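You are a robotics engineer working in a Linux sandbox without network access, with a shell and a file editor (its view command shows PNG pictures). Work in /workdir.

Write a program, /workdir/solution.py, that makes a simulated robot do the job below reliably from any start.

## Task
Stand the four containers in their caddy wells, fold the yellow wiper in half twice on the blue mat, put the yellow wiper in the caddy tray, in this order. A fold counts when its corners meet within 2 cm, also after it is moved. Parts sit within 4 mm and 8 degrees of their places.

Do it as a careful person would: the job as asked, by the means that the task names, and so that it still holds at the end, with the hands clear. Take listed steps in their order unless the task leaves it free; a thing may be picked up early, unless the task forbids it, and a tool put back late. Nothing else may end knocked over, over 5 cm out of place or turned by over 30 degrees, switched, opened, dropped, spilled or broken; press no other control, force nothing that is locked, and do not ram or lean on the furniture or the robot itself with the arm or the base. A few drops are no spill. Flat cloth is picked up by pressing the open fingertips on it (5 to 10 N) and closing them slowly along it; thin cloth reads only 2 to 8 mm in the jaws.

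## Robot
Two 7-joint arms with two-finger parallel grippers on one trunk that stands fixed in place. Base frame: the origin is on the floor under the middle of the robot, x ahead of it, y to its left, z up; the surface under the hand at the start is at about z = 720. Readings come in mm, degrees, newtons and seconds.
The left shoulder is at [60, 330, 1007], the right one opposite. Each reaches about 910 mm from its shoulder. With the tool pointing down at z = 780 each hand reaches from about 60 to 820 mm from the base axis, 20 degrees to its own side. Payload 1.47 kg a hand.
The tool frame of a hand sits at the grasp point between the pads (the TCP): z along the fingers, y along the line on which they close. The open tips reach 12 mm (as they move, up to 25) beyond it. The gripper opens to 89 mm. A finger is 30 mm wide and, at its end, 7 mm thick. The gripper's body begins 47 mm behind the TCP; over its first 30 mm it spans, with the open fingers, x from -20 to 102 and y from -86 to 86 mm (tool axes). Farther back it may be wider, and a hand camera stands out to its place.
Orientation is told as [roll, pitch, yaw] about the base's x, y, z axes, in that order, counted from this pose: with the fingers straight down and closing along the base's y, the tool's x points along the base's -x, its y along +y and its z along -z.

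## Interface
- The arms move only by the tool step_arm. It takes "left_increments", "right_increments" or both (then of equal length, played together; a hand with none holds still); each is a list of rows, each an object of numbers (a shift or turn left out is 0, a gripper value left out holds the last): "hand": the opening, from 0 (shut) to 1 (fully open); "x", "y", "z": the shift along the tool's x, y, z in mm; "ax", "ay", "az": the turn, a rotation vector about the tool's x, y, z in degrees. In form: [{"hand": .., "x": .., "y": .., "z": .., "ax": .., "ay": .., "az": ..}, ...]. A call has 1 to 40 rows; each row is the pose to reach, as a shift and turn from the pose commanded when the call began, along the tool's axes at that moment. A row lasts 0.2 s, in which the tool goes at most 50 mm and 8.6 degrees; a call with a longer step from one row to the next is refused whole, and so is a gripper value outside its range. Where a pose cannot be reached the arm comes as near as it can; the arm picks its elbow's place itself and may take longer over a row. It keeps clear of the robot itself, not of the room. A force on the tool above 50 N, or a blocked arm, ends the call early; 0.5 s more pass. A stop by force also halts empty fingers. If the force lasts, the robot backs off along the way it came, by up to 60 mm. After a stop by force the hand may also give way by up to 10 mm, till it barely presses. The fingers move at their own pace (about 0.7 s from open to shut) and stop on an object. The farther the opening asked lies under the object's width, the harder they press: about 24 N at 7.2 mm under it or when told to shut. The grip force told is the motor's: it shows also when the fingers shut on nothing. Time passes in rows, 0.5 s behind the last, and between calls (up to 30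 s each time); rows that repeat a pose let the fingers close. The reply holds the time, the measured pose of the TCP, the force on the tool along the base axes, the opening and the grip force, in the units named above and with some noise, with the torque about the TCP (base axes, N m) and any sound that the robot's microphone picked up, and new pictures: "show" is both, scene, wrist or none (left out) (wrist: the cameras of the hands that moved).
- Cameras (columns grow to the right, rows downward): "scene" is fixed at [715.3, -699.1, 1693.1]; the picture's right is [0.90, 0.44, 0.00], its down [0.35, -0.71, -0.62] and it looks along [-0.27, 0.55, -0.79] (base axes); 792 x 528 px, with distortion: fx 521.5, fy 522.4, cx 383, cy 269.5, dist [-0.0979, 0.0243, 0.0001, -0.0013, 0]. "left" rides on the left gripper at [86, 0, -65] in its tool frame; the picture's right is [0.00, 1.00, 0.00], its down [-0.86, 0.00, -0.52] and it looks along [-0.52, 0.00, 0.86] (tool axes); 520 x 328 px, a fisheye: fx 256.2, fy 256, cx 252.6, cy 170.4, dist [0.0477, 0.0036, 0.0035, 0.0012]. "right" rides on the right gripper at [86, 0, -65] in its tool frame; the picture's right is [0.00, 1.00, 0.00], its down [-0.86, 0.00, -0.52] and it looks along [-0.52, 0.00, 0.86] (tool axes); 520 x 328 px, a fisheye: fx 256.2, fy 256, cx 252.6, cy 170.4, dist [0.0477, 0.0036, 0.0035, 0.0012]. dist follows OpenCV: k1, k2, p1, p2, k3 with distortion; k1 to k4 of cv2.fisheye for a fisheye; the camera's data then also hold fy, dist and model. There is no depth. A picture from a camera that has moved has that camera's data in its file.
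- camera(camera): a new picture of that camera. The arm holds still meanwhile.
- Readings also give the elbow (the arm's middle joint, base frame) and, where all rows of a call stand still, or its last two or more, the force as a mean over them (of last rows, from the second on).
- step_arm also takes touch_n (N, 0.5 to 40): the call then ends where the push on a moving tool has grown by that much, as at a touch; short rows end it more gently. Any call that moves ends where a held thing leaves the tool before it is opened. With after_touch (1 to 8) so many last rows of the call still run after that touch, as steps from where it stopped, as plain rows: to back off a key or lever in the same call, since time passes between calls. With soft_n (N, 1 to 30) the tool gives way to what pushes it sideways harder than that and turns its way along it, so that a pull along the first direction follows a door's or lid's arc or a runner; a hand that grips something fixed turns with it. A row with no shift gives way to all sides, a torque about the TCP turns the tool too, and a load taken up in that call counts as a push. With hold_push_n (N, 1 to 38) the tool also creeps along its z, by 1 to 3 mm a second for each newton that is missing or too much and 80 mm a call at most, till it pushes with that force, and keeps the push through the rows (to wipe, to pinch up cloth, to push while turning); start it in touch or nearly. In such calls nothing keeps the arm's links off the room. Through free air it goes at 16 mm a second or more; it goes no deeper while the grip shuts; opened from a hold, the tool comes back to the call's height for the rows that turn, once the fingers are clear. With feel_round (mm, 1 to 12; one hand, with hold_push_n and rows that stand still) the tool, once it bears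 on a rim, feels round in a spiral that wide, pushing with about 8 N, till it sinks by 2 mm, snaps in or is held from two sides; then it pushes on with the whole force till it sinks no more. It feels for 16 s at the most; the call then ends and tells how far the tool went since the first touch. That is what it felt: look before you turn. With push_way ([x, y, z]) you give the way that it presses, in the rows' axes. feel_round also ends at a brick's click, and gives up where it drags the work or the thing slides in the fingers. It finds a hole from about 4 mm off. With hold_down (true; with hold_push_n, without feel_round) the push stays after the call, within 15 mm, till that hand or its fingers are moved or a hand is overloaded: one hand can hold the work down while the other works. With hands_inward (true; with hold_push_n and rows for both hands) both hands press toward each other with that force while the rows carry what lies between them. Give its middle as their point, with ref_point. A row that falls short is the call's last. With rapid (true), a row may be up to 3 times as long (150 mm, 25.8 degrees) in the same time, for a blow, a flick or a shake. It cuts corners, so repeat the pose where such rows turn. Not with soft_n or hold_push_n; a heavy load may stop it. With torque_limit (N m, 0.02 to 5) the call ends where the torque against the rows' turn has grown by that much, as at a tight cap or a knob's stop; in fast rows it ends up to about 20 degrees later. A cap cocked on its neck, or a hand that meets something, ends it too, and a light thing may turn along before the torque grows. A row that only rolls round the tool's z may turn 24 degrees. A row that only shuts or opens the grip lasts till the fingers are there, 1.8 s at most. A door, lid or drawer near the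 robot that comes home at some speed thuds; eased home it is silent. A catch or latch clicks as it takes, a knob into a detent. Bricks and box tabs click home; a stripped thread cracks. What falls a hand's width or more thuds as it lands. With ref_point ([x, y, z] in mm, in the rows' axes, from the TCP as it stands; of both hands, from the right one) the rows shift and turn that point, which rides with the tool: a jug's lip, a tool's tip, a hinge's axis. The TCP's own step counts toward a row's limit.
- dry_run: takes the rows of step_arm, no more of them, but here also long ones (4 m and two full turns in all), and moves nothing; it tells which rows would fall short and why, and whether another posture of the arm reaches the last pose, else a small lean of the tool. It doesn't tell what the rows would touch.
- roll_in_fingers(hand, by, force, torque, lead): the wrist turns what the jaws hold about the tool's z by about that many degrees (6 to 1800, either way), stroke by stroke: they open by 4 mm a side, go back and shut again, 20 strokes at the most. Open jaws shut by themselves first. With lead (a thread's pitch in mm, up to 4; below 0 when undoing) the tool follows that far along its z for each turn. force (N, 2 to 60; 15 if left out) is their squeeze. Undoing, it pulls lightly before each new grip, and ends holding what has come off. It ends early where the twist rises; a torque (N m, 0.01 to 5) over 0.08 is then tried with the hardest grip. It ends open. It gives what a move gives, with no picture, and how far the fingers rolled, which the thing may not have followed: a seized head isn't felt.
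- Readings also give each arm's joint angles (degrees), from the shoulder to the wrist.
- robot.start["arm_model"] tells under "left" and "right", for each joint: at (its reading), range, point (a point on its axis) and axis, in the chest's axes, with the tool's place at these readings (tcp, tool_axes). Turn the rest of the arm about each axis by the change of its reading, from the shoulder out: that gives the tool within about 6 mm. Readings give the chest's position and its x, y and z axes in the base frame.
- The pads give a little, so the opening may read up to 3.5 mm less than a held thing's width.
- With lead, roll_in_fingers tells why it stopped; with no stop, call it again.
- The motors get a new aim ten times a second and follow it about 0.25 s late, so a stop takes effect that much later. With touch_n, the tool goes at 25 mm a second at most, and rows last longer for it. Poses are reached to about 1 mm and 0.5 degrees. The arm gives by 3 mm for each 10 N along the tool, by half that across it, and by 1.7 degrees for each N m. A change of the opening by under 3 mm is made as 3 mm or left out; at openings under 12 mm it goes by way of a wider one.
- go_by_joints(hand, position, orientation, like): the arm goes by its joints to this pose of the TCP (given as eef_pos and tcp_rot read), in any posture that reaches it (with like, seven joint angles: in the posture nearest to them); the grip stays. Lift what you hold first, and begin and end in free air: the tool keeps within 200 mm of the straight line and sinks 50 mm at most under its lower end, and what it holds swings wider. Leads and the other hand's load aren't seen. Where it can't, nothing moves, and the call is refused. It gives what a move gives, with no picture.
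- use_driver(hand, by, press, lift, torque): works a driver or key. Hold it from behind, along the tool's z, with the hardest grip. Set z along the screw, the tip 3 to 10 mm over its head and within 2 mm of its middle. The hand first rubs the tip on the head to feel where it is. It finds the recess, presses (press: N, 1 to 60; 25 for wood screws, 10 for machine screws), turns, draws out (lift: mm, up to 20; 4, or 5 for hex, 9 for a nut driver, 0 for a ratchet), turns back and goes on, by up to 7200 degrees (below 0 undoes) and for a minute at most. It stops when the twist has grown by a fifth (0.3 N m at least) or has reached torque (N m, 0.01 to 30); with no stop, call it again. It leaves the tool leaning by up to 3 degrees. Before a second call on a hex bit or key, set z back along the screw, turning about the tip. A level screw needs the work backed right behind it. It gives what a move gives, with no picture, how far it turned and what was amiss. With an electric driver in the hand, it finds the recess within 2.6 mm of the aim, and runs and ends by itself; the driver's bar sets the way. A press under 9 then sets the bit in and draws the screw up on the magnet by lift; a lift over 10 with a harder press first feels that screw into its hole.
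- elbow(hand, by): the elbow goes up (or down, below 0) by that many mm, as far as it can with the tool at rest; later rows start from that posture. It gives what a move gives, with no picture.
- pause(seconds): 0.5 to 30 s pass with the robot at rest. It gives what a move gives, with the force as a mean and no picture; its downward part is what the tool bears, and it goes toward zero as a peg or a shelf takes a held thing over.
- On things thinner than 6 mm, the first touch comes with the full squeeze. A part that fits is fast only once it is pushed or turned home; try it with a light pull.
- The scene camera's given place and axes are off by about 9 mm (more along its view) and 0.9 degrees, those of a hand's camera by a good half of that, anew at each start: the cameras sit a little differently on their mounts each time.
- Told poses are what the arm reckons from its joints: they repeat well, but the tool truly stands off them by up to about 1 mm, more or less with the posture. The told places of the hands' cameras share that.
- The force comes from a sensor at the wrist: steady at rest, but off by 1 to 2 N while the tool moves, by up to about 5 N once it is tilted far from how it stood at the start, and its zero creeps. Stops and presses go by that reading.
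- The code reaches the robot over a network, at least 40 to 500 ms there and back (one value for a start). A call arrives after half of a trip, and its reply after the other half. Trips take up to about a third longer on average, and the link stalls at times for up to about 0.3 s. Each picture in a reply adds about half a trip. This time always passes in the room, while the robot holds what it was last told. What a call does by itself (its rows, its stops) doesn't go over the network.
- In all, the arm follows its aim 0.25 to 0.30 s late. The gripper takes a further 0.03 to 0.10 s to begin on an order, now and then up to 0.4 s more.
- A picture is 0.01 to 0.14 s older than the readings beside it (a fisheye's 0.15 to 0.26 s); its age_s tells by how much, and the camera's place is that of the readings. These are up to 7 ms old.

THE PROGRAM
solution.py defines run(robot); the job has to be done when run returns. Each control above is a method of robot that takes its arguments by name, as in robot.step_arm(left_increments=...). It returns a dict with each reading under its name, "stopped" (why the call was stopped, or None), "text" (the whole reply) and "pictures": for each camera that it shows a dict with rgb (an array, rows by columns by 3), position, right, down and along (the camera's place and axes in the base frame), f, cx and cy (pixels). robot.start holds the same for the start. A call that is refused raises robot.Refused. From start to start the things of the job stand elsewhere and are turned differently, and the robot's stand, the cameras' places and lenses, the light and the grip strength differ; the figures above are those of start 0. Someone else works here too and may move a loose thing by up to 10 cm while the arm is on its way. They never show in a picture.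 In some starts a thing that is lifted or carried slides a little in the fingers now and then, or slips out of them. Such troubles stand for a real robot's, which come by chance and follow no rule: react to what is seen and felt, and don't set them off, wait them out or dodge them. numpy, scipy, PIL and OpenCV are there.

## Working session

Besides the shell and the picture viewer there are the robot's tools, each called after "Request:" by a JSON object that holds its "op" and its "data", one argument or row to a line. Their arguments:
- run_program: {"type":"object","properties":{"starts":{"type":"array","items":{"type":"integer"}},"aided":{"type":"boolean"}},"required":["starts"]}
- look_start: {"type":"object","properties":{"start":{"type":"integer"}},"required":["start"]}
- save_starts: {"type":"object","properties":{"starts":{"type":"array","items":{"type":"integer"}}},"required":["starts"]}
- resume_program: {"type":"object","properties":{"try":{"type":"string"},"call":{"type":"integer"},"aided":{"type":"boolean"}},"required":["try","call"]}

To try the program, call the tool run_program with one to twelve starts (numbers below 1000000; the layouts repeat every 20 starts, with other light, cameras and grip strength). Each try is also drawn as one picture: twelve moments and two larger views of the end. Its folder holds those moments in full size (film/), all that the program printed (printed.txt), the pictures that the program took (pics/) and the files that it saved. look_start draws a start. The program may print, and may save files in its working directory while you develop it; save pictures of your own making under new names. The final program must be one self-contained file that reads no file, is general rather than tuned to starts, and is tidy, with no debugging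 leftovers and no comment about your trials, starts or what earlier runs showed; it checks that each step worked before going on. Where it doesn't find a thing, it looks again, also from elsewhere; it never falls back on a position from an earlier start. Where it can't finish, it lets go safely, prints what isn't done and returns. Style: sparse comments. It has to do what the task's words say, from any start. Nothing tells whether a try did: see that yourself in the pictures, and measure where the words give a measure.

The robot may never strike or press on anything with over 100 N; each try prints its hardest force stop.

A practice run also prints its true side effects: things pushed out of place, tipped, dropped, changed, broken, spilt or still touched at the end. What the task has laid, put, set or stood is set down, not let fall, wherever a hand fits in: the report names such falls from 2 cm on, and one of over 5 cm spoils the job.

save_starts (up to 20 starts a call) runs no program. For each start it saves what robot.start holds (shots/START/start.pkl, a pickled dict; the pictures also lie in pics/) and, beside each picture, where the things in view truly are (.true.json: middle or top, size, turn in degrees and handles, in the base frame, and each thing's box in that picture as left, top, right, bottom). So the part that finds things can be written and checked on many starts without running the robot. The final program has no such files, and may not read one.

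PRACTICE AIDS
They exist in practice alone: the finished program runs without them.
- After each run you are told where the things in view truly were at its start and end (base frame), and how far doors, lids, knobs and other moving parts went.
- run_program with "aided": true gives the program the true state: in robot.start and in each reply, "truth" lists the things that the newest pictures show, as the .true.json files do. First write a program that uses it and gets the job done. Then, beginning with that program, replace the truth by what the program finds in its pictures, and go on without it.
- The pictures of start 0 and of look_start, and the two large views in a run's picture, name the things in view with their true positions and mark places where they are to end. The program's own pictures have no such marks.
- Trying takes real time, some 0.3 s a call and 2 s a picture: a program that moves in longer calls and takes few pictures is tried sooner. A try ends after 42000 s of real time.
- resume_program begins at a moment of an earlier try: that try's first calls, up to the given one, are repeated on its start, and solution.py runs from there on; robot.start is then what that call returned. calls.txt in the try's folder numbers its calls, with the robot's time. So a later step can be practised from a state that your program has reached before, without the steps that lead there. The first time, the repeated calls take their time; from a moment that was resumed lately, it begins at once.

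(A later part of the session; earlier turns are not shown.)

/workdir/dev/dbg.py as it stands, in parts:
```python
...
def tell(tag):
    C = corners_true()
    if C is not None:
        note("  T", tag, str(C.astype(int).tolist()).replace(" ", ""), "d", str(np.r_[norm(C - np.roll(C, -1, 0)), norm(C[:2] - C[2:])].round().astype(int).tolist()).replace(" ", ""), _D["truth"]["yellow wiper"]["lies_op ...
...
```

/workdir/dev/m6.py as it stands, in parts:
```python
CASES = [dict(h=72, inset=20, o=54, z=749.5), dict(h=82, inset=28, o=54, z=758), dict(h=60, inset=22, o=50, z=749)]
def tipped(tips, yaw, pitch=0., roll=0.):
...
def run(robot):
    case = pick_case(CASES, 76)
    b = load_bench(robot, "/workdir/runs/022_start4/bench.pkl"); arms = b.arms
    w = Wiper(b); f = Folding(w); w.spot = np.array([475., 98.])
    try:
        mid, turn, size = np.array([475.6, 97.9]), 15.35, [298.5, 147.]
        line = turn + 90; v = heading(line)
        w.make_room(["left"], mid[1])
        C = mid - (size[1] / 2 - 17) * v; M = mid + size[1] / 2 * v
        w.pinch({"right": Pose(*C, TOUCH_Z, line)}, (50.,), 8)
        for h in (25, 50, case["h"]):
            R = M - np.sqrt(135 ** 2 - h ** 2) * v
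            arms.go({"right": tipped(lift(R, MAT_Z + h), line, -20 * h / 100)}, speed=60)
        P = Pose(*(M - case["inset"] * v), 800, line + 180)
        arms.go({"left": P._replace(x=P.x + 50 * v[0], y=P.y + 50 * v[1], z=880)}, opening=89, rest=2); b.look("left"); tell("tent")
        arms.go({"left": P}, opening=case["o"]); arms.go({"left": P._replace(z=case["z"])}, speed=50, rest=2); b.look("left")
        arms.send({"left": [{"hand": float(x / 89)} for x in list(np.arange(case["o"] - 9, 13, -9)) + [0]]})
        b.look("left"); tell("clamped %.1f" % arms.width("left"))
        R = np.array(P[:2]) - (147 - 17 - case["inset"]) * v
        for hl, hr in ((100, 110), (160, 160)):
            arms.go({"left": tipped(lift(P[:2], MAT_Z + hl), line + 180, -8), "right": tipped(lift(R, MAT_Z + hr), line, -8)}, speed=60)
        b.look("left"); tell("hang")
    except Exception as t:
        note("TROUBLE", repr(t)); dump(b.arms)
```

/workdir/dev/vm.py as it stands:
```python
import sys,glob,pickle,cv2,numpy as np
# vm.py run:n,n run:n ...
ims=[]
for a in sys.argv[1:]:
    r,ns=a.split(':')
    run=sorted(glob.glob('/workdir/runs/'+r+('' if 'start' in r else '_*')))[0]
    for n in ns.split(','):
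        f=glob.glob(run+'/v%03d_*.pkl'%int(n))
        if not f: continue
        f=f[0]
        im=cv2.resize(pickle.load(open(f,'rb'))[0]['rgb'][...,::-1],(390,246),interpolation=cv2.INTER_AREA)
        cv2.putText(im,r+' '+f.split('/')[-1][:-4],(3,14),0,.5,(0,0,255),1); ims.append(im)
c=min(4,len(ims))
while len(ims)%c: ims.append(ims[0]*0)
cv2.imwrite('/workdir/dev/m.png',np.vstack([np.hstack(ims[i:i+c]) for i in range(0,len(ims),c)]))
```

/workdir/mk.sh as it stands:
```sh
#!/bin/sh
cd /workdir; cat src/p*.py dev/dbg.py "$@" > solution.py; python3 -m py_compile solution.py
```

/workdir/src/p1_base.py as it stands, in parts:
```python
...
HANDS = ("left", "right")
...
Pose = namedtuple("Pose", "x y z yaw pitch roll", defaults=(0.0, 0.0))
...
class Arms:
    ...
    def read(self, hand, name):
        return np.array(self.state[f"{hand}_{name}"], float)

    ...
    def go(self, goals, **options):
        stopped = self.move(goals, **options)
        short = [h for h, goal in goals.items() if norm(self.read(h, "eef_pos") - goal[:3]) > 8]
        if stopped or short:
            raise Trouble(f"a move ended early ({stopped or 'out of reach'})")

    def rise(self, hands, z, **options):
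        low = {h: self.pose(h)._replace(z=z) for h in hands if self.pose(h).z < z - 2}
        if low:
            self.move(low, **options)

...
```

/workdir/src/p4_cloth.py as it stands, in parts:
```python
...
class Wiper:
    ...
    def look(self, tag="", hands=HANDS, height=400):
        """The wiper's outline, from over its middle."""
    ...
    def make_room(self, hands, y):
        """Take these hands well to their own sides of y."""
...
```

```bash
cd /workdir && cat runs/07[678]*/log.txt; python3 dev/vm.py 076:1,2,3,4 077:1,2,3,4 078:1,2,3,4
```

```text
case {'h': 72, 'inset': 20, 'o': 54, 'z': 749.5}
  pinch 50.00 {'right': (5.5, 4.1, 746.8)}
  T tent [[336,107,721],[340,110,724],[598,170,722],[593,168,721]] d [6,265,5,264,269,260] 0.39
  T clamped 10.7 [[360,125,721],[366,127,723],[570,177,722],[567,174,721]] d [7,210,4,213,216,206] 0.33
  T hang [[457,133,721],[428,167,781],[465,182,774],[497,138,721]] d [75,41,76,40,73,96] 0.11
case {'h': 82, 'inset': 28, 'o': 54, 'z': 758}
  pinch 50.00 {'right': (4.9, 2.7, 746.7)}
  T tent [[345,112,721],[349,116,724],[574,176,722],[572,174,721]] d [6,233,3,235,238,230] 0.35
  T clamped 4.3 [[375,125,721],[387,117,723],[544,177,721],[547,173,721]] d [15,168,5,179,177,170] 0.27
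  T hang [[414,144,793],[415,128,809],[460,163,796],[433,132,786]] d [23,58,42,24,50,29] 0.13
case {'h': 60, 'inset': 22, 'o': 50, 'z': 749}
  pinch 50.00 {'right': (5.5, 4.1, 746.8)}
  T tent [[331,106,721],[335,110,724],[603,173,722],[598,170,721]] d [6,275,6,275,280,270] 0.42
  T clamped 10.7 [[347,121,721],[354,124,723],[580,178,722],[577,175,721]] d [8,232,4,236,240,229] 0.37
  T hang [[453,119,721],[426,162,774],[469,188,765],[502,125,721]] d [73,51,84,49,83,100] 0.10
```

View /workdir/dev/m.png

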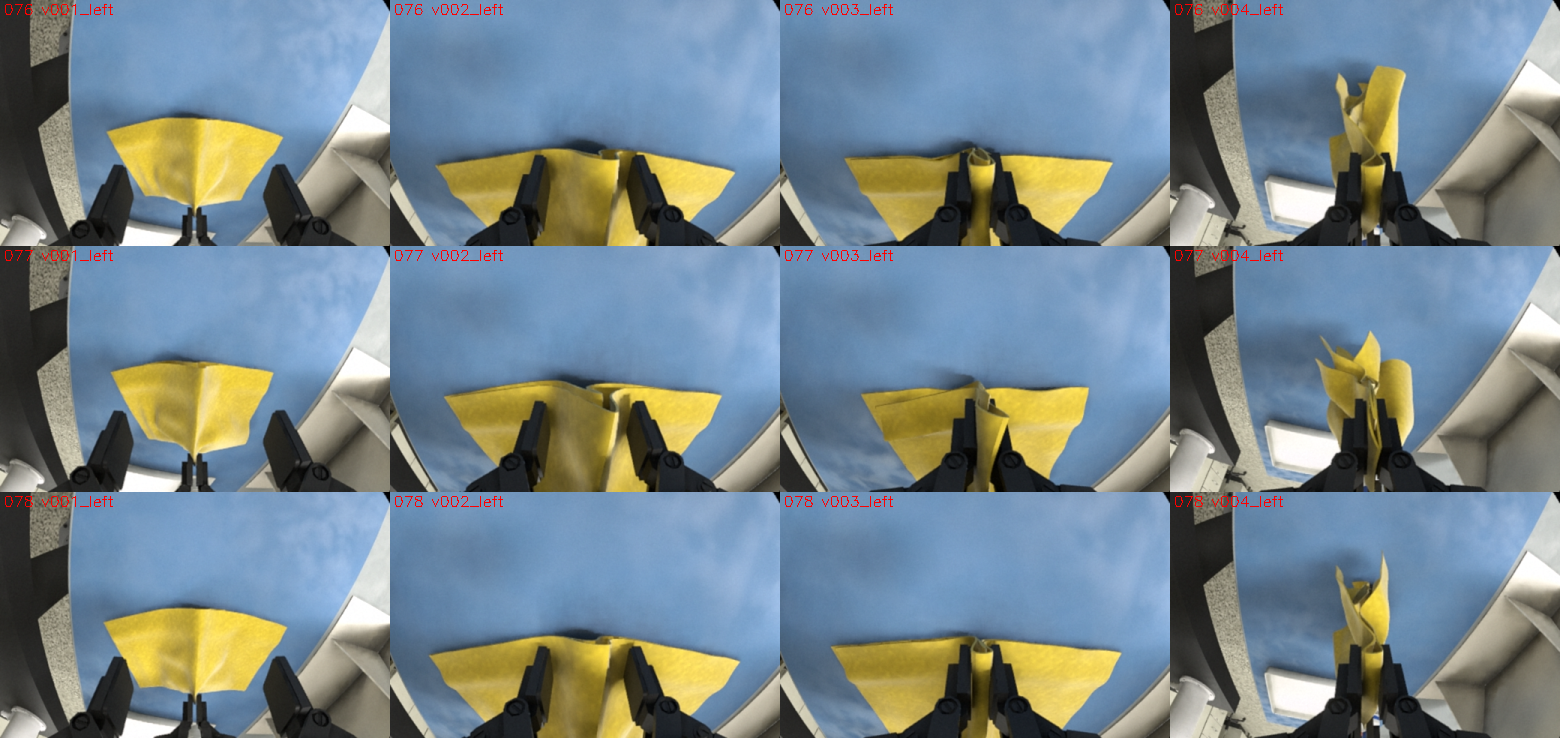

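```bash
cd /workdir && python3 - <<'E'
p='dev/m6.py'; s=open(p).read()
s=s.replace("CASES = [dict(h=72, inset=20, o=54, z=749.5), dict(h=82, inset=28, o=54, z=758), dict(h=60, inset=22, o=50, z=749)]","CASES = [dict(h=48, inset=18, o=34, z=749.5), dict(h=55, inset=18, o=26, z=749.5)]")
s=s.replace("CASES, 76","CASES, 79").replace("(25, 50, case","(25, case").replace("-20 * h / 100","-15 * h / 100").replace("(50.,), 8","(44.,), 8")
s=s.replace("""        arms.go({"left": P._replace(x=P.x + 50 * v[0], y=P.y + 50 * v[1], z=880)}, opening=89, rest=2); b.look("left"); tell("tent")\n""","")
s=s.replace("""        w.make_room(["left"], mid[1])
""","""        arms.rise(HANDS, 900); arms.go({"left": Pose(*(mid + 190 * v), 880, line + 180), "right": Pose(*(mid - 60 * v), 880, line)}, speed=240)
""")
s=s.replace("""list(np.arange(case["o"] - 9, 13, -9)) + [0]]})""","""[case["o"]] * 3 + list(np.arange(case["o"] - 6, 13, -6)) + [0]]}, hold_push_n=2)""")
s=s.replace("((100, 110), (160, 160))","((50, 60), (160, 160))").replace("-8)","-4)")
open(p,'w').write(s)
E
./mk.sh dev/m6.py
```

```text
(no output)
```

Request:
{"op": "resume_program", "data": {
  "try": "050_start4",
  "call": 216,
  "aided": true
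}}

```text
start 4: the program ran to its end; ended at 425 s after 17 calls; force stops 0; side effects: wk wiper is still touched; picture: runs/079_start4/film.png
truly, at the start (base frame, mm): rinse bottle middle [343.0, 574.0, 790.0], turned -36.0 degrees; swab canister middle [376.0, 434.0, 773.0], turned 156.0 degrees; duster can middle [426.0, 246.0, 782.0], turned -12.0 degrees; lens fluid vial middle [636.0, 189.0, 764.0], turned 6.0 degrees; yellow wiper middle [407.0, 59.0, 734.0], its own corners [[439.0, 111.0, 721.0], [511.0, 81.0, 739.0], [327.0, -43.0, 721.0], [357.0, 141.0, 721.0]], 33% lying open; blue mat top [480.0, 70.0, 720.0], turned -90.0 degrees; caddy tray top [420.0, -240.0, 724.0], turned -90.0 degrees; wipe-down caddy middle [456.0, -240.0, 737.0], turned -90.0 degrees; laser line leaflet middle [791.0, 50.0, 853.0], turned 90.0 degrees
truly, at the end (base frame, mm): rinse bottle middle [561.0, -158.0, 794.0], turned -37.0 degrees; swab canister middle [560.0, -335.0, 777.0], turned 156.0 degrees; duster can middle [561.0, -276.0, 786.0], turned -11.0 degrees; lens fluid vial middle [560.0, -220.0, 768.0], turned 7.0 degrees; yellow wiper middle [476.0, 100.0, 825.0], its own corners [[448.0, 158.0, 745.0], [442.0, 153.0, 768.0], [468.0, 181.0, 772.0], [468.0, 167.0, 751.0]], 11% lying open; blue mat top [480.0, 70.0, 720.0], turned -90.0 degrees; caddy tray top [420.0, -240.0, 724.0], turned -90.0 degrees; laser line leaflet middle [791.0, 50.0, 853.0], turned 90.0 degrees; wipe-down caddy middle [456.0, -240.0, 737.0], turned -90.0 degrees
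```

Request:
{"op": "resume_program", "data": {
  "try": "050_start4",
  "call": 216,
  "aided": true
}}

```text
start 4: the program ran to its end; ended at 424 s after 17 calls; force stops 0; side effects: wk wiper is still touched; picture: runs/080_start4/film.png
truly, at the start (base frame, mm): rinse bottle middle [343.0, 574.0, 790.0], turned -36.0 degrees; swab canister middle [376.0, 434.0, 773.0], turned 156.0 degrees; duster can middle [426.0, 246.0, 782.0], turned -12.0 degrees; lens fluid vial middle [636.0, 189.0, 764.0], turned 6.0 degrees; yellow wiper middle [407.0, 59.0, 734.0], its own corners [[439.0, 111.0, 721.0], [511.0, 81.0, 739.0], [327.0, -43.0, 721.0], [357.0, 141.0, 721.0]], 33% lying open; blue mat top [480.0, 70.0, 720.0], turned -90.0 degrees; caddy tray top [420.0, -240.0, 724.0], turned -90.0 degrees; wipe-down caddy middle [456.0, -240.0, 737.0], turned -90.0 degrees; laser line leaflet middle [791.0, 50.0, 853.0], turned 90.0 degrees
truly, at the end (base frame, mm): rinse bottle middle [561.0, -158.0, 794.0], turned -37.0 degrees; swab canister middle [560.0, -335.0, 777.0], turned 156.0 degrees; duster can middle [561.0, -276.0, 786.0], turned -11.0 degrees; lens fluid vial middle [560.0, -220.0, 768.0], turned 7.0 degrees; yellow wiper middle [474.0, 97.0, 825.0], its own corners [[450.0, 161.0, 747.0], [427.0, 144.0, 781.0], [481.0, 174.0, 774.0], [475.0, 163.0, 750.0]], 11% lying open; blue mat top [480.0, 70.0, 720.0], turned -90.0 degrees; caddy tray top [420.0, -240.0, 724.0], turned -90.0 degrees; laser line leaflet middle [791.0, 50.0, 853.0], turned 90.0 degrees; wipe-down caddy middle [456.0, -240.0, 737.0], turned -90.0 degrees
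```

```bash
cd /workdir && cat runs/079*/log.txt runs/080*/log.txt; python3 dev/vm.py 079:1,2,3,3 080:1,2,3
```

```text
case {'h': 48, 'inset': 18, 'o': 34, 'z': 749.5}
  pinch 44.00 {'right': (2.3, 24.1, 746.6)}
  T clamped 4.1 [[334,110,721],[346,116,724],[577,186,721],[583,182,721]] d [14,241,7,259,255,246] 0.41
  T hang [[449,158,745],[443,153,767],[468,181,772],[468,167,751]] d [23,38,25,22,40,33] 0.11
case {'h': 55, 'inset': 18, 'o': 26, 'z': 749.5}
  pinch 44.00 {'right': (2.3, 24.1, 746.6)}
  T clamped 4.1 [[335,106,721],[347,112,724],[577,185,721],[584,179,721]] d [14,241,9,259,255,246] 0.40
  T hang [[445,159,747],[423,144,783],[477,174,774],[471,164,750]] d [45,62,27,27,44,62] 0.11
```

View /workdir/dev/m.png

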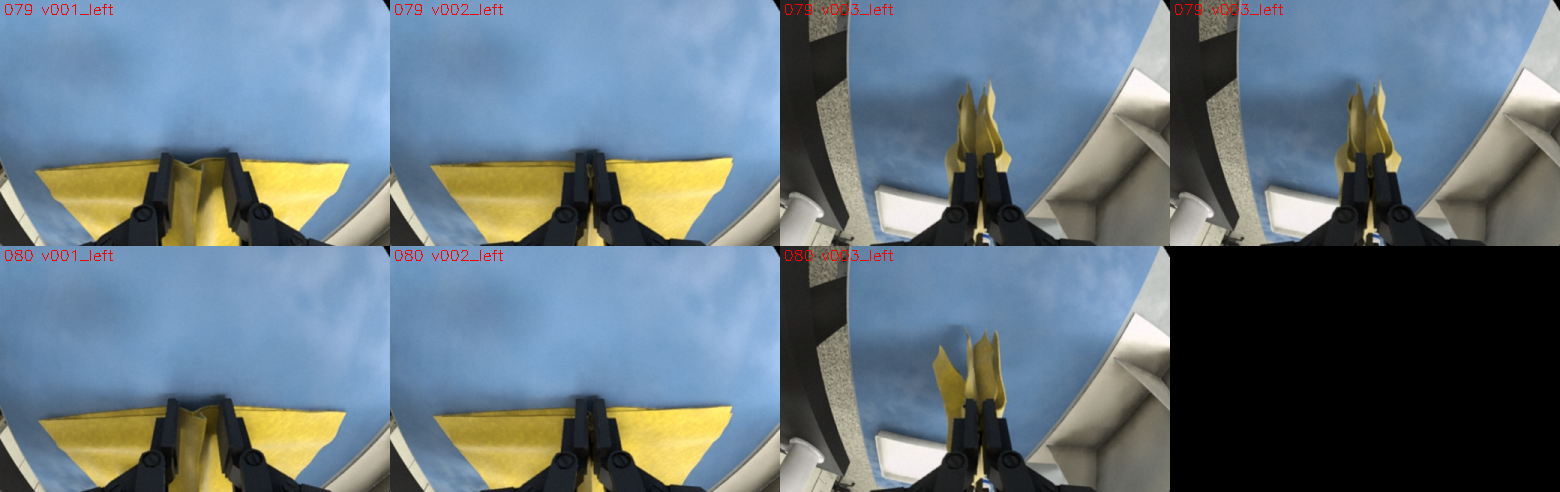

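```bash
cd /workdir && ls runs | tail -2 && python3 - <<'E'
p='dev/m6.py'; s=open(p).read()
s=s.replace("CASES = [dict(h=48, inset=18, o=34, z=749.5), dict(h=55, inset=18, o=26, z=749.5)]","CASES = [dict(h=50, inset=18, o=34, z=748.6, kw={}), dict(h=50, inset=18, o=30, z=749.5, kw=dict(hold_push_n=2))]")
s=s.replace("CASES, 79","CASES, 81").replace("(44.,), 8","(52.,), 8").replace("+ [0]]}, hold_push_n=2)",'+ [0]]}, **case["kw"])')
s=s.replace("""speed=50, rest=2); b.look("left")""","""speed=50, rest=2); b.look("left"); tell("tent")""")
open(p,'w').write(s)
E
./mk.sh dev/m6.py
```

```text
079_start4
080_start4
```

Request:
{"op": "resume_program", "data": {
  "try": "050_start4",
  "call": 216,
  "aided": true
}}

```text
start 4: the program ran to its end; ended at 436 s after 17 calls; force stops 0; side effects: wk wiper is still touched; picture: runs/081_start4/film.png
truly, at the start (base frame, mm): rinse bottle middle [343.0, 574.0, 790.0], turned -36.0 degrees; swab canister middle [376.0, 434.0, 773.0], turned 156.0 degrees; duster can middle [426.0, 246.0, 782.0], turned -12.0 degrees; lens fluid vial middle [636.0, 189.0, 764.0], turned 6.0 degrees; yellow wiper middle [407.0, 59.0, 734.0], its own corners [[439.0, 111.0, 721.0], [511.0, 81.0, 739.0], [327.0, -43.0, 721.0], [357.0, 141.0, 721.0]], 33% lying open; blue mat top [480.0, 70.0, 720.0], turned -90.0 degrees; caddy tray top [420.0, -240.0, 724.0], turned -90.0 degrees; wipe-down caddy middle [456.0, -240.0, 737.0], turned -90.0 degrees; laser line leaflet middle [791.0, 50.0, 853.0], turned 90.0 degrees
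truly, at the end (base frame, mm): rinse bottle middle [561.0, -158.0, 794.0], turned -37.0 degrees; swab canister middle [560.0, -335.0, 777.0], turned 156.0 degrees; duster can middle [561.0, -276.0, 786.0], turned -11.0 degrees; lens fluid vial middle [560.0, -220.0, 768.0], turned 7.0 degrees; yellow wiper middle [480.0, 90.0, 812.0], its own corners [[456.0, 107.0, 721.0], [440.0, 157.0, 763.0], [467.0, 157.0, 746.0], [509.0, 118.0, 721.0]], 9% lying open; caddy tray top [420.0, -240.0, 724.0], turned -90.0 degrees; laser line leaflet middle [791.0, 50.0, 853.0], turned 90.0 degrees; wipe-down caddy middle [456.0, -240.0, 737.0], turned -90.0 degrees
```

Request:
{"op": "resume_program", "data": {
  "try": "050_start4",
  "call": 216,
  "aided": true
}}

```text
start 4: the program ran to its end; ended at 430 s after 17 calls; force stops 0; side effects: wk wiper is still touched; picture: runs/082_start4/film.png
truly, at the start (base frame, mm): rinse bottle middle [343.0, 574.0, 790.0], turned -36.0 degrees; swab canister middle [376.0, 434.0, 773.0], turned 156.0 degrees; duster can middle [426.0, 246.0, 782.0], turned -12.0 degrees; lens fluid vial middle [636.0, 189.0, 764.0], turned 6.0 degrees; yellow wiper middle [407.0, 59.0, 734.0], its own corners [[439.0, 111.0, 721.0], [511.0, 81.0, 739.0], [327.0, -43.0, 721.0], [357.0, 141.0, 721.0]], 33% lying open; blue mat top [480.0, 70.0, 720.0], turned -90.0 degrees; caddy tray top [420.0, -240.0, 724.0], turned -90.0 degrees; wipe-down caddy middle [456.0, -240.0, 737.0], turned -90.0 degrees; laser line leaflet middle [791.0, 50.0, 853.0], turned 90.0 degrees
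truly, at the end (base frame, mm): rinse bottle middle [561.0, -158.0, 794.0], turned -37.0 degrees; swab canister middle [560.0, -335.0, 777.0], turned 156.0 degrees; duster can middle [561.0, -276.0, 786.0], turned -11.0 degrees; lens fluid vial middle [560.0, -220.0, 768.0], turned 7.0 degrees; yellow wiper middle [475.0, 102.0, 821.0], its own corners [[447.0, 166.0, 745.0], [427.0, 141.0, 771.0], [478.0, 171.0, 749.0], [472.0, 165.0, 746.0]], 10% lying open; blue mat top [480.0, 70.0, 720.0], turned -90.0 degrees; caddy tray top [420.0, -240.0, 724.0], turned -90.0 degrees; laser line leaflet middle [791.0, 50.0, 853.0], turned 90.0 degrees; wipe-down caddy middle [456.0, -240.0, 737.0], turned -90.0 degrees
```

```bash
cd /workdir && cat runs/08[12]*/log.txt; python3 dev/vm.py 081:1,2,3,3 082:1,2,3
```

```text
case {'h': 50, 'inset': 18, 'o': 34, 'z': 748.6, 'kw': {}}
  pinch 52.00 {'right': (3.5, 24.1, 746.7)}
  T tent [[329,103,721],[334,107,724],[601,171,722],[600,168,721]] d [7,275,3,279,280,273] 0.43
  T clamped 10.7 [[335,110,721],[343,117,724],[590,175,722],[590,172,721]] d [11,254,3,262,263,253] 0.40
  T hang [[456,107,721],[442,158,763],[468,158,746],[509,118,721]] d [68,31,62,54,58,89] 0.09
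case {'h': 50, 'inset': 18, 'o': 30, 'z': 749.5, 'kw': {'hold_push_n': 2}}
  pinch 52.00 {'right': (3.5, 24.1, 746.7)}
  T tent [[330,103,721],[334,107,724],[601,171,722],[600,168,721]] d [6,275,3,278,279,273] 0.42
  T clamped 4.3 [[336,115,721],[344,122,724],[592,176,722],[591,173,721]] d [11,254,3,262,263,252] 0.40
  T hang [[445,163,745],[427,140,771],[478,171,749],[471,165,746]] d [39,64,10,26,34,56] 0.10
```

View /workdir/dev/m.png

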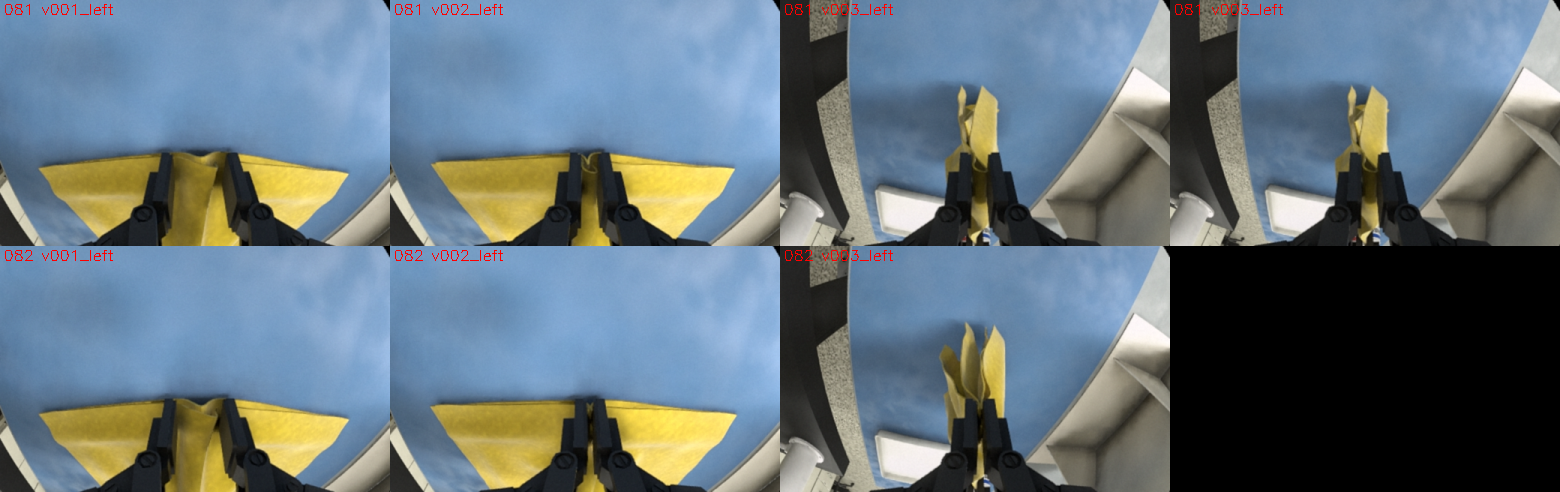

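```bash
cd /workdir && wc -l src/*.py dev/*.py && cat src/p1_base.py
```

```text
   244 src/p1_base.py
   369 src/p2_vision.py
   521 src/p3_bench.py
   377 src/p4_cloth.py
     9 dev/L.py
    14 dev/cm.py
    87 dev/dbg.py
    19 dev/e1.py
    21 dev/e10.py
    30 dev/e11.py
    30 dev/e12.py
    20 dev/e13.py
    31 dev/e14.py
    28 dev/e2.py
    25 dev/e3.py
    14 dev/e4.py
    39 dev/e5.py
    24 dev/e6.py
    22 dev/e7.py
    19 dev/e8.py
    14 dev/e9.py
    20 dev/geo.py
   204 dev/lib0.py
     6 dev/m1.py
    28 dev/m2.py
    18 dev/m3.py
    24 dev/m4.py
    46 dev/m5.py
    26 dev/m6.py
    48 dev/m7.py
    13 dev/mont.py
     9 dev/pm.py
    21 dev/s1.py
    23 dev/sheet.py
    22 dev/t1.py
    39 dev/t2.py
    23 dev/t3.py
    13 dev/t4.py
    29 dev/t5.py
    12 dev/t_sag.py
    15 dev/vm.py
    24 dev/x1.py
    30 dev/x2.py
    15 dev/zm.py
  2665 total
"""Stand four containers in their wells, fold the wiper twice and put it in the tray.

Lengths are in mm, angles in degrees, all in the base frame.
"""
import itertools
from collections import namedtuple

import cv2
import numpy as np
from scipy import ndimage
from scipy.optimize import least_squares, minimize
from scipy.spatial.transform import Rotation

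HANDS = ("left", "right")
SIDE = {"left": 1, "right": -1}
SHOULDER = {"left": np.array([60.0, 330.0, 1007.0]), "right": np.array([60.0, -330.0, 1007.0])}
ARM_SPAN, WRIST_BACK, WRIST_SIDE = 649.0, 247.0, 76.0
CAMERA_MOUNT = np.array([86.0, 0.0, -65.0])
JAW_SPAN, FINGERTIP = 89.0, 24.0
MAT_Z, MAT_DEPTH = 720.0, 410.0
VIEW_PITCH = 19.0

# A tool pose: yaw 0 has the camera on the robot's side, pitch tips the fingers toward the camera, roll sideways.
Pose = namedtuple("Pose", "x y z yaw pitch roll", defaults=(0.0, 0.0))


class Trouble(Exception):
    """A step did not work and may be tried again."""


def heading(angle):
    return np.array([np.cos(np.radians(angle)), np.sin(np.radians(angle))])


def bearing(v):
    return np.degrees(np.arctan2(v[1], v[0]))


def wrap(angle, period=360.0):
    return (angle + period / 2) % period - period / 2


def norm(v):
    return np.linalg.norm(v, axis=-1)


def unit(v):
    return v / max(norm(v), 1e-9)


def lift(xy, z):
    xy = np.asarray(xy, float)
    return np.concatenate([xy, np.broadcast_to(z, xy.shape[:-1])[..., None]], -1)


def tool_axes(yaw, pitch=0.0, roll=0.0):
    return Rotation.from_euler("xyz", [roll, pitch, yaw], degrees=True).as_matrix() @ np.diag([-1.0, 1.0, -1.0])


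def azimuth(hand, xy):
    return bearing(np.asarray(xy[:2]) - SHOULDER[hand][:2])


def wrist_turn(hand, pose):
    """Turn of the last joint from its middle, which has the camera pointing away from the shoulder."""
    return wrap(pose.yaw - azimuth(hand, pose) - 180)


def arm_span(hand, pose):
    """The distance from the shoulder to the wrist."""
    along = tool_axes(*pose[3:])[:, 2]
    q = np.array(pose[:3]) - WRIST_BACK * along - SHOULDER[hand]
    return np.hypot(q @ along, norm(q - (q @ along) * along) - WRIST_SIDE)


def reach_margin(hand, pose):
    return min(ARM_SPAN - arm_span(hand, pose), arm_span(hand, pose) - 170)


def reachable(hand, pose, margin=12.0, turn=155.0):
    return reach_margin(hand, pose) > margin and abs(wrist_turn(hand, pose)) < turn


def within_reach(hand, pose):
    """The pose, tilted about the fingertips as far as the arm needs to reach it."""
    axes = tool_axes(*pose[3:])
    tips, hinge = pose[:3] + FINGERTIP * axes[:, 2], lift(heading(azimuth(hand, pose) - 90), 0)
    for tilt in np.arange(0, 36, 1.0) * np.sign(arm_span(hand, pose) - ARM_SPAN / 2):
        leaned = Rotation.from_rotvec(tilt * hinge, degrees=True).as_matrix() @ axes
        roll, pitch, yaw = Rotation.from_matrix(leaned * [-1, 1, -1]).as_euler("xyz", degrees=True)
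        found = Pose(*(tips - FINGERTIP * leaned[:, 2]), pose.yaw + wrap(yaw - pose.yaw), pitch, roll)
        if 205 < arm_span(hand, found) < ARM_SPAN - 15:
            break
    return found


def view_pose(xy, height, yaw, pitch=VIEW_PITCH):
    """The pose that puts the hand's camera this high over a point of the mat."""
    return Pose(*(lift(xy, MAT_Z + height) - tool_axes(yaw, pitch) @ CAMERA_MOUNT), yaw, pitch)


class View:
    """A fisheye picture with its camera; `mount` corrects the camera's told place and axes."""

    def __init__(self, picture, mount=np.zeros(6)):
        self.picture = picture
        self.rgb = np.asarray(picture["rgb"], np.float32)
        self.remount(mount)

    def remount(self, mount):
        told = np.array([self.picture[k] for k in ("right", "down", "along")], float).T
        self.origin = np.array(self.picture["position"], float) + told @ mount[:3]
        self.axes = told @ Rotation.from_rotvec(mount[3:], degrees=True).as_matrix()

    def _radius(self, t):
        k, s = self.picture["dist"], t * t
        return t * (1 + s * (k[0] + s * (k[1] + s * (k[2] + s * k[3]))))

    def project(self, points):
        c, q = self.picture, (np.asarray(points, float) - self.origin) @ self.axes
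        r = np.maximum(np.hypot(q[..., 0], q[..., 1]), 1e-9)
        scale = self._radius(np.arctan2(r, q[..., 2])) / r
        return q[..., :2] * scale[..., None] * [c["f"], c["fy"]] + [c["cx"], c["cy"]]

    def rays(self, pixels):
        c = self.picture
        q = (np.asarray(pixels, float) - [c["cx"], c["cy"]]) / [c["f"], c["fy"]]
        r = np.maximum(norm(q), 1e-9)
        grid = np.linspace(0, 1.5, 600)
        t = np.interp(r, self._radius(grid), grid)
        return lift(q * (np.sin(t) / r)[..., None], np.cos(t)) @ self.axes.T

    def on_plane(self, pixels, z):
        d = self.rays(pixels)
        return self.origin[:2] + d[..., :2] * ((z - self.origin[2]) / np.minimum(d[..., 2], -1e-3))[..., None]

    def sees(self, points, border):
        uv = self.project(points)
        return np.all((uv > border) & (uv < np.array(self.rgb.shape[1::-1]) - border), -1)

    def sample(self, image, points):
        """The image's values at these points of the room, zero outside the picture."""
        uv = self.project(points)
        count = uv.size // 2
        padded = np.zeros((-(-count // 512) * 512, 2), np.float32)
        padded[:count] = uv.reshape(-1, 2)
        out = cv2.remap(image, padded.reshape(-1, 512, 2), None, cv2.INTER_LINEAR)
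        return out.reshape((-1,) + image.shape[2:])[:count].reshape(uv.shape[:-1] + image.shape[2:])


class Arms:
    """Straight moves in the base frame, for one hand or both."""

    def __init__(self, robot):
        self.robot = robot
        self.state = robot.start

    def read(self, hand, name):
        return np.array(self.state[f"{hand}_{name}"], float)

    def frame(self, hand):
        roll, pitch, yaw = self.read(hand, "tcp_rot")
        return self.read(hand, "eef_pos"), tool_axes(yaw, pitch, roll)

    def pose(self, hand):
        """The measured pose, its yaw counted the way that the wrist is wound."""
        position, (roll, pitch, yaw) = self.read(hand, "eef_pos"), self.read(hand, "tcp_rot")
        wound = azimuth(hand, position) + 180 + SIDE[hand] * self.read(hand, "joint angles")[6]
        return Pose(*position, wound + wrap(yaw - wound), pitch, roll)

    def width(self, hand):
        return float(self.read(hand, "grip_width"))

    def turn_to(self, hand, pose):
        return np.degrees(Rotation.from_matrix(self.frame(hand)[1].T @ tool_axes(*pose[3:])).magnitude())

    def rows(self, hand, poses, opening=None):
        position, axes = self.frame(hand)
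        rows = []
        for pose in poses:
            shift = axes.T @ (np.array(pose[:3]) - position)
            turn = Rotation.from_matrix(axes.T @ tool_axes(*pose[3:])).as_rotvec(degrees=True)
            rows.append(dict(zip(("x", "y", "z", "ax", "ay", "az"), map(float, [*shift, *turn]))))
            if opening is not None:
                rows[-1]["hand"] = float(np.clip(opening / JAW_SPAN, 0, 1))
        return rows

    def send(self, rows, **options):
        self.state = self.robot.step_arm(**{f"{h}_increments": r for h, r in rows.items()}, **options)
        short(self)  #D
        return self.state["stopped"]

    def play(self, tracks, opening=None, **options):
        for first in range(0, len(next(iter(tracks.values()))), 40):
            stopped = self.send({h: self.rows(h, t[first:first + 40], opening) for h, t in tracks.items()}, **options)
            if stopped:
                return stopped
        return None

    def move(self, goals, speed=200.0, opening=None, rest=0, **options):
        """Go straight to the goals, turning the wrists the way round that keeps off their stops."""
        legs, steps = {}, 1
        for hand, goal in goals.items():
            start = np.array(self.pose(hand))
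            end = np.array(goal._replace(yaw=azimuth(hand, goal) + 180 + wrist_turn(hand, goal)))
            legs[hand] = start, end
            steps = max(steps, norm(end[:3] - start[:3]) / (0.2 * speed), norm(end[3:] - start[3:]) / 8)
        shares = np.r_[np.linspace(0, 1, int(np.ceil(steps)) + 1)[1:], np.ones(rest)]
        return self.play({h: [Pose(*(a + (b - a) * s)) for s in shares] for h, (a, b) in legs.items()},
                         opening, **options)

    def go(self, goals, **options):
        stopped = self.move(goals, **options)
        short = [h for h, goal in goals.items() if norm(self.read(h, "eef_pos") - goal[:3]) > 8]
        if stopped or short:
            raise Trouble(f"a move ended early ({stopped or 'out of reach'})")

    def rise(self, hands, z, **options):
        low = {h: self.pose(h)._replace(z=z) for h in hands if self.pose(h).z < z - 2}
        if low:
            self.move(low, **options)

    def grip(self, hands, opening):
        return self.send({h: [{"hand": float(np.clip(opening / JAW_SPAN, 0, 1))}] for h in hands})

    def feel_down(self, hand, z, force=4.0, speed=12.0):
        """Lower the hand to z or to a touch; tells whether it touched."""
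        return bool(self.move({hand: self.pose(hand)._replace(z=z)}, speed=speed, touch_n=force))

    def park(self, hands):
        """Bring the hands to their own sides, with the elbows up."""
        homes = {h: Pose(380.0, 550.0 if h == "left" else -480.0, 1020.0, 180.0) for h in hands}
        away = [h for h in hands if norm(self.read(h, "eef_pos") - homes[h][:3]) > 10]
        self.rise(away, 930.0)
        if away:
            self.move({h: homes[h] for h in away}, speed=240)
        for hand in away:
            if abs(self.read(hand, "joint angles")[2]) > 35 or norm(self.read(hand, "eef_pos") - homes[hand][:3]) > 10:
                like = [-SIDE[hand] * azimuth(hand, homes[hand]), -20, 0, 125, 0, 75, 0]
                try:
                    self.state = self.robot.go_by_joints(hand=hand, position=list(homes[hand][:3]),
                                                         orientation=[0, 0, 180], like=[float(a) for a in like])
                except self.robot.Refused:
                    pass
```

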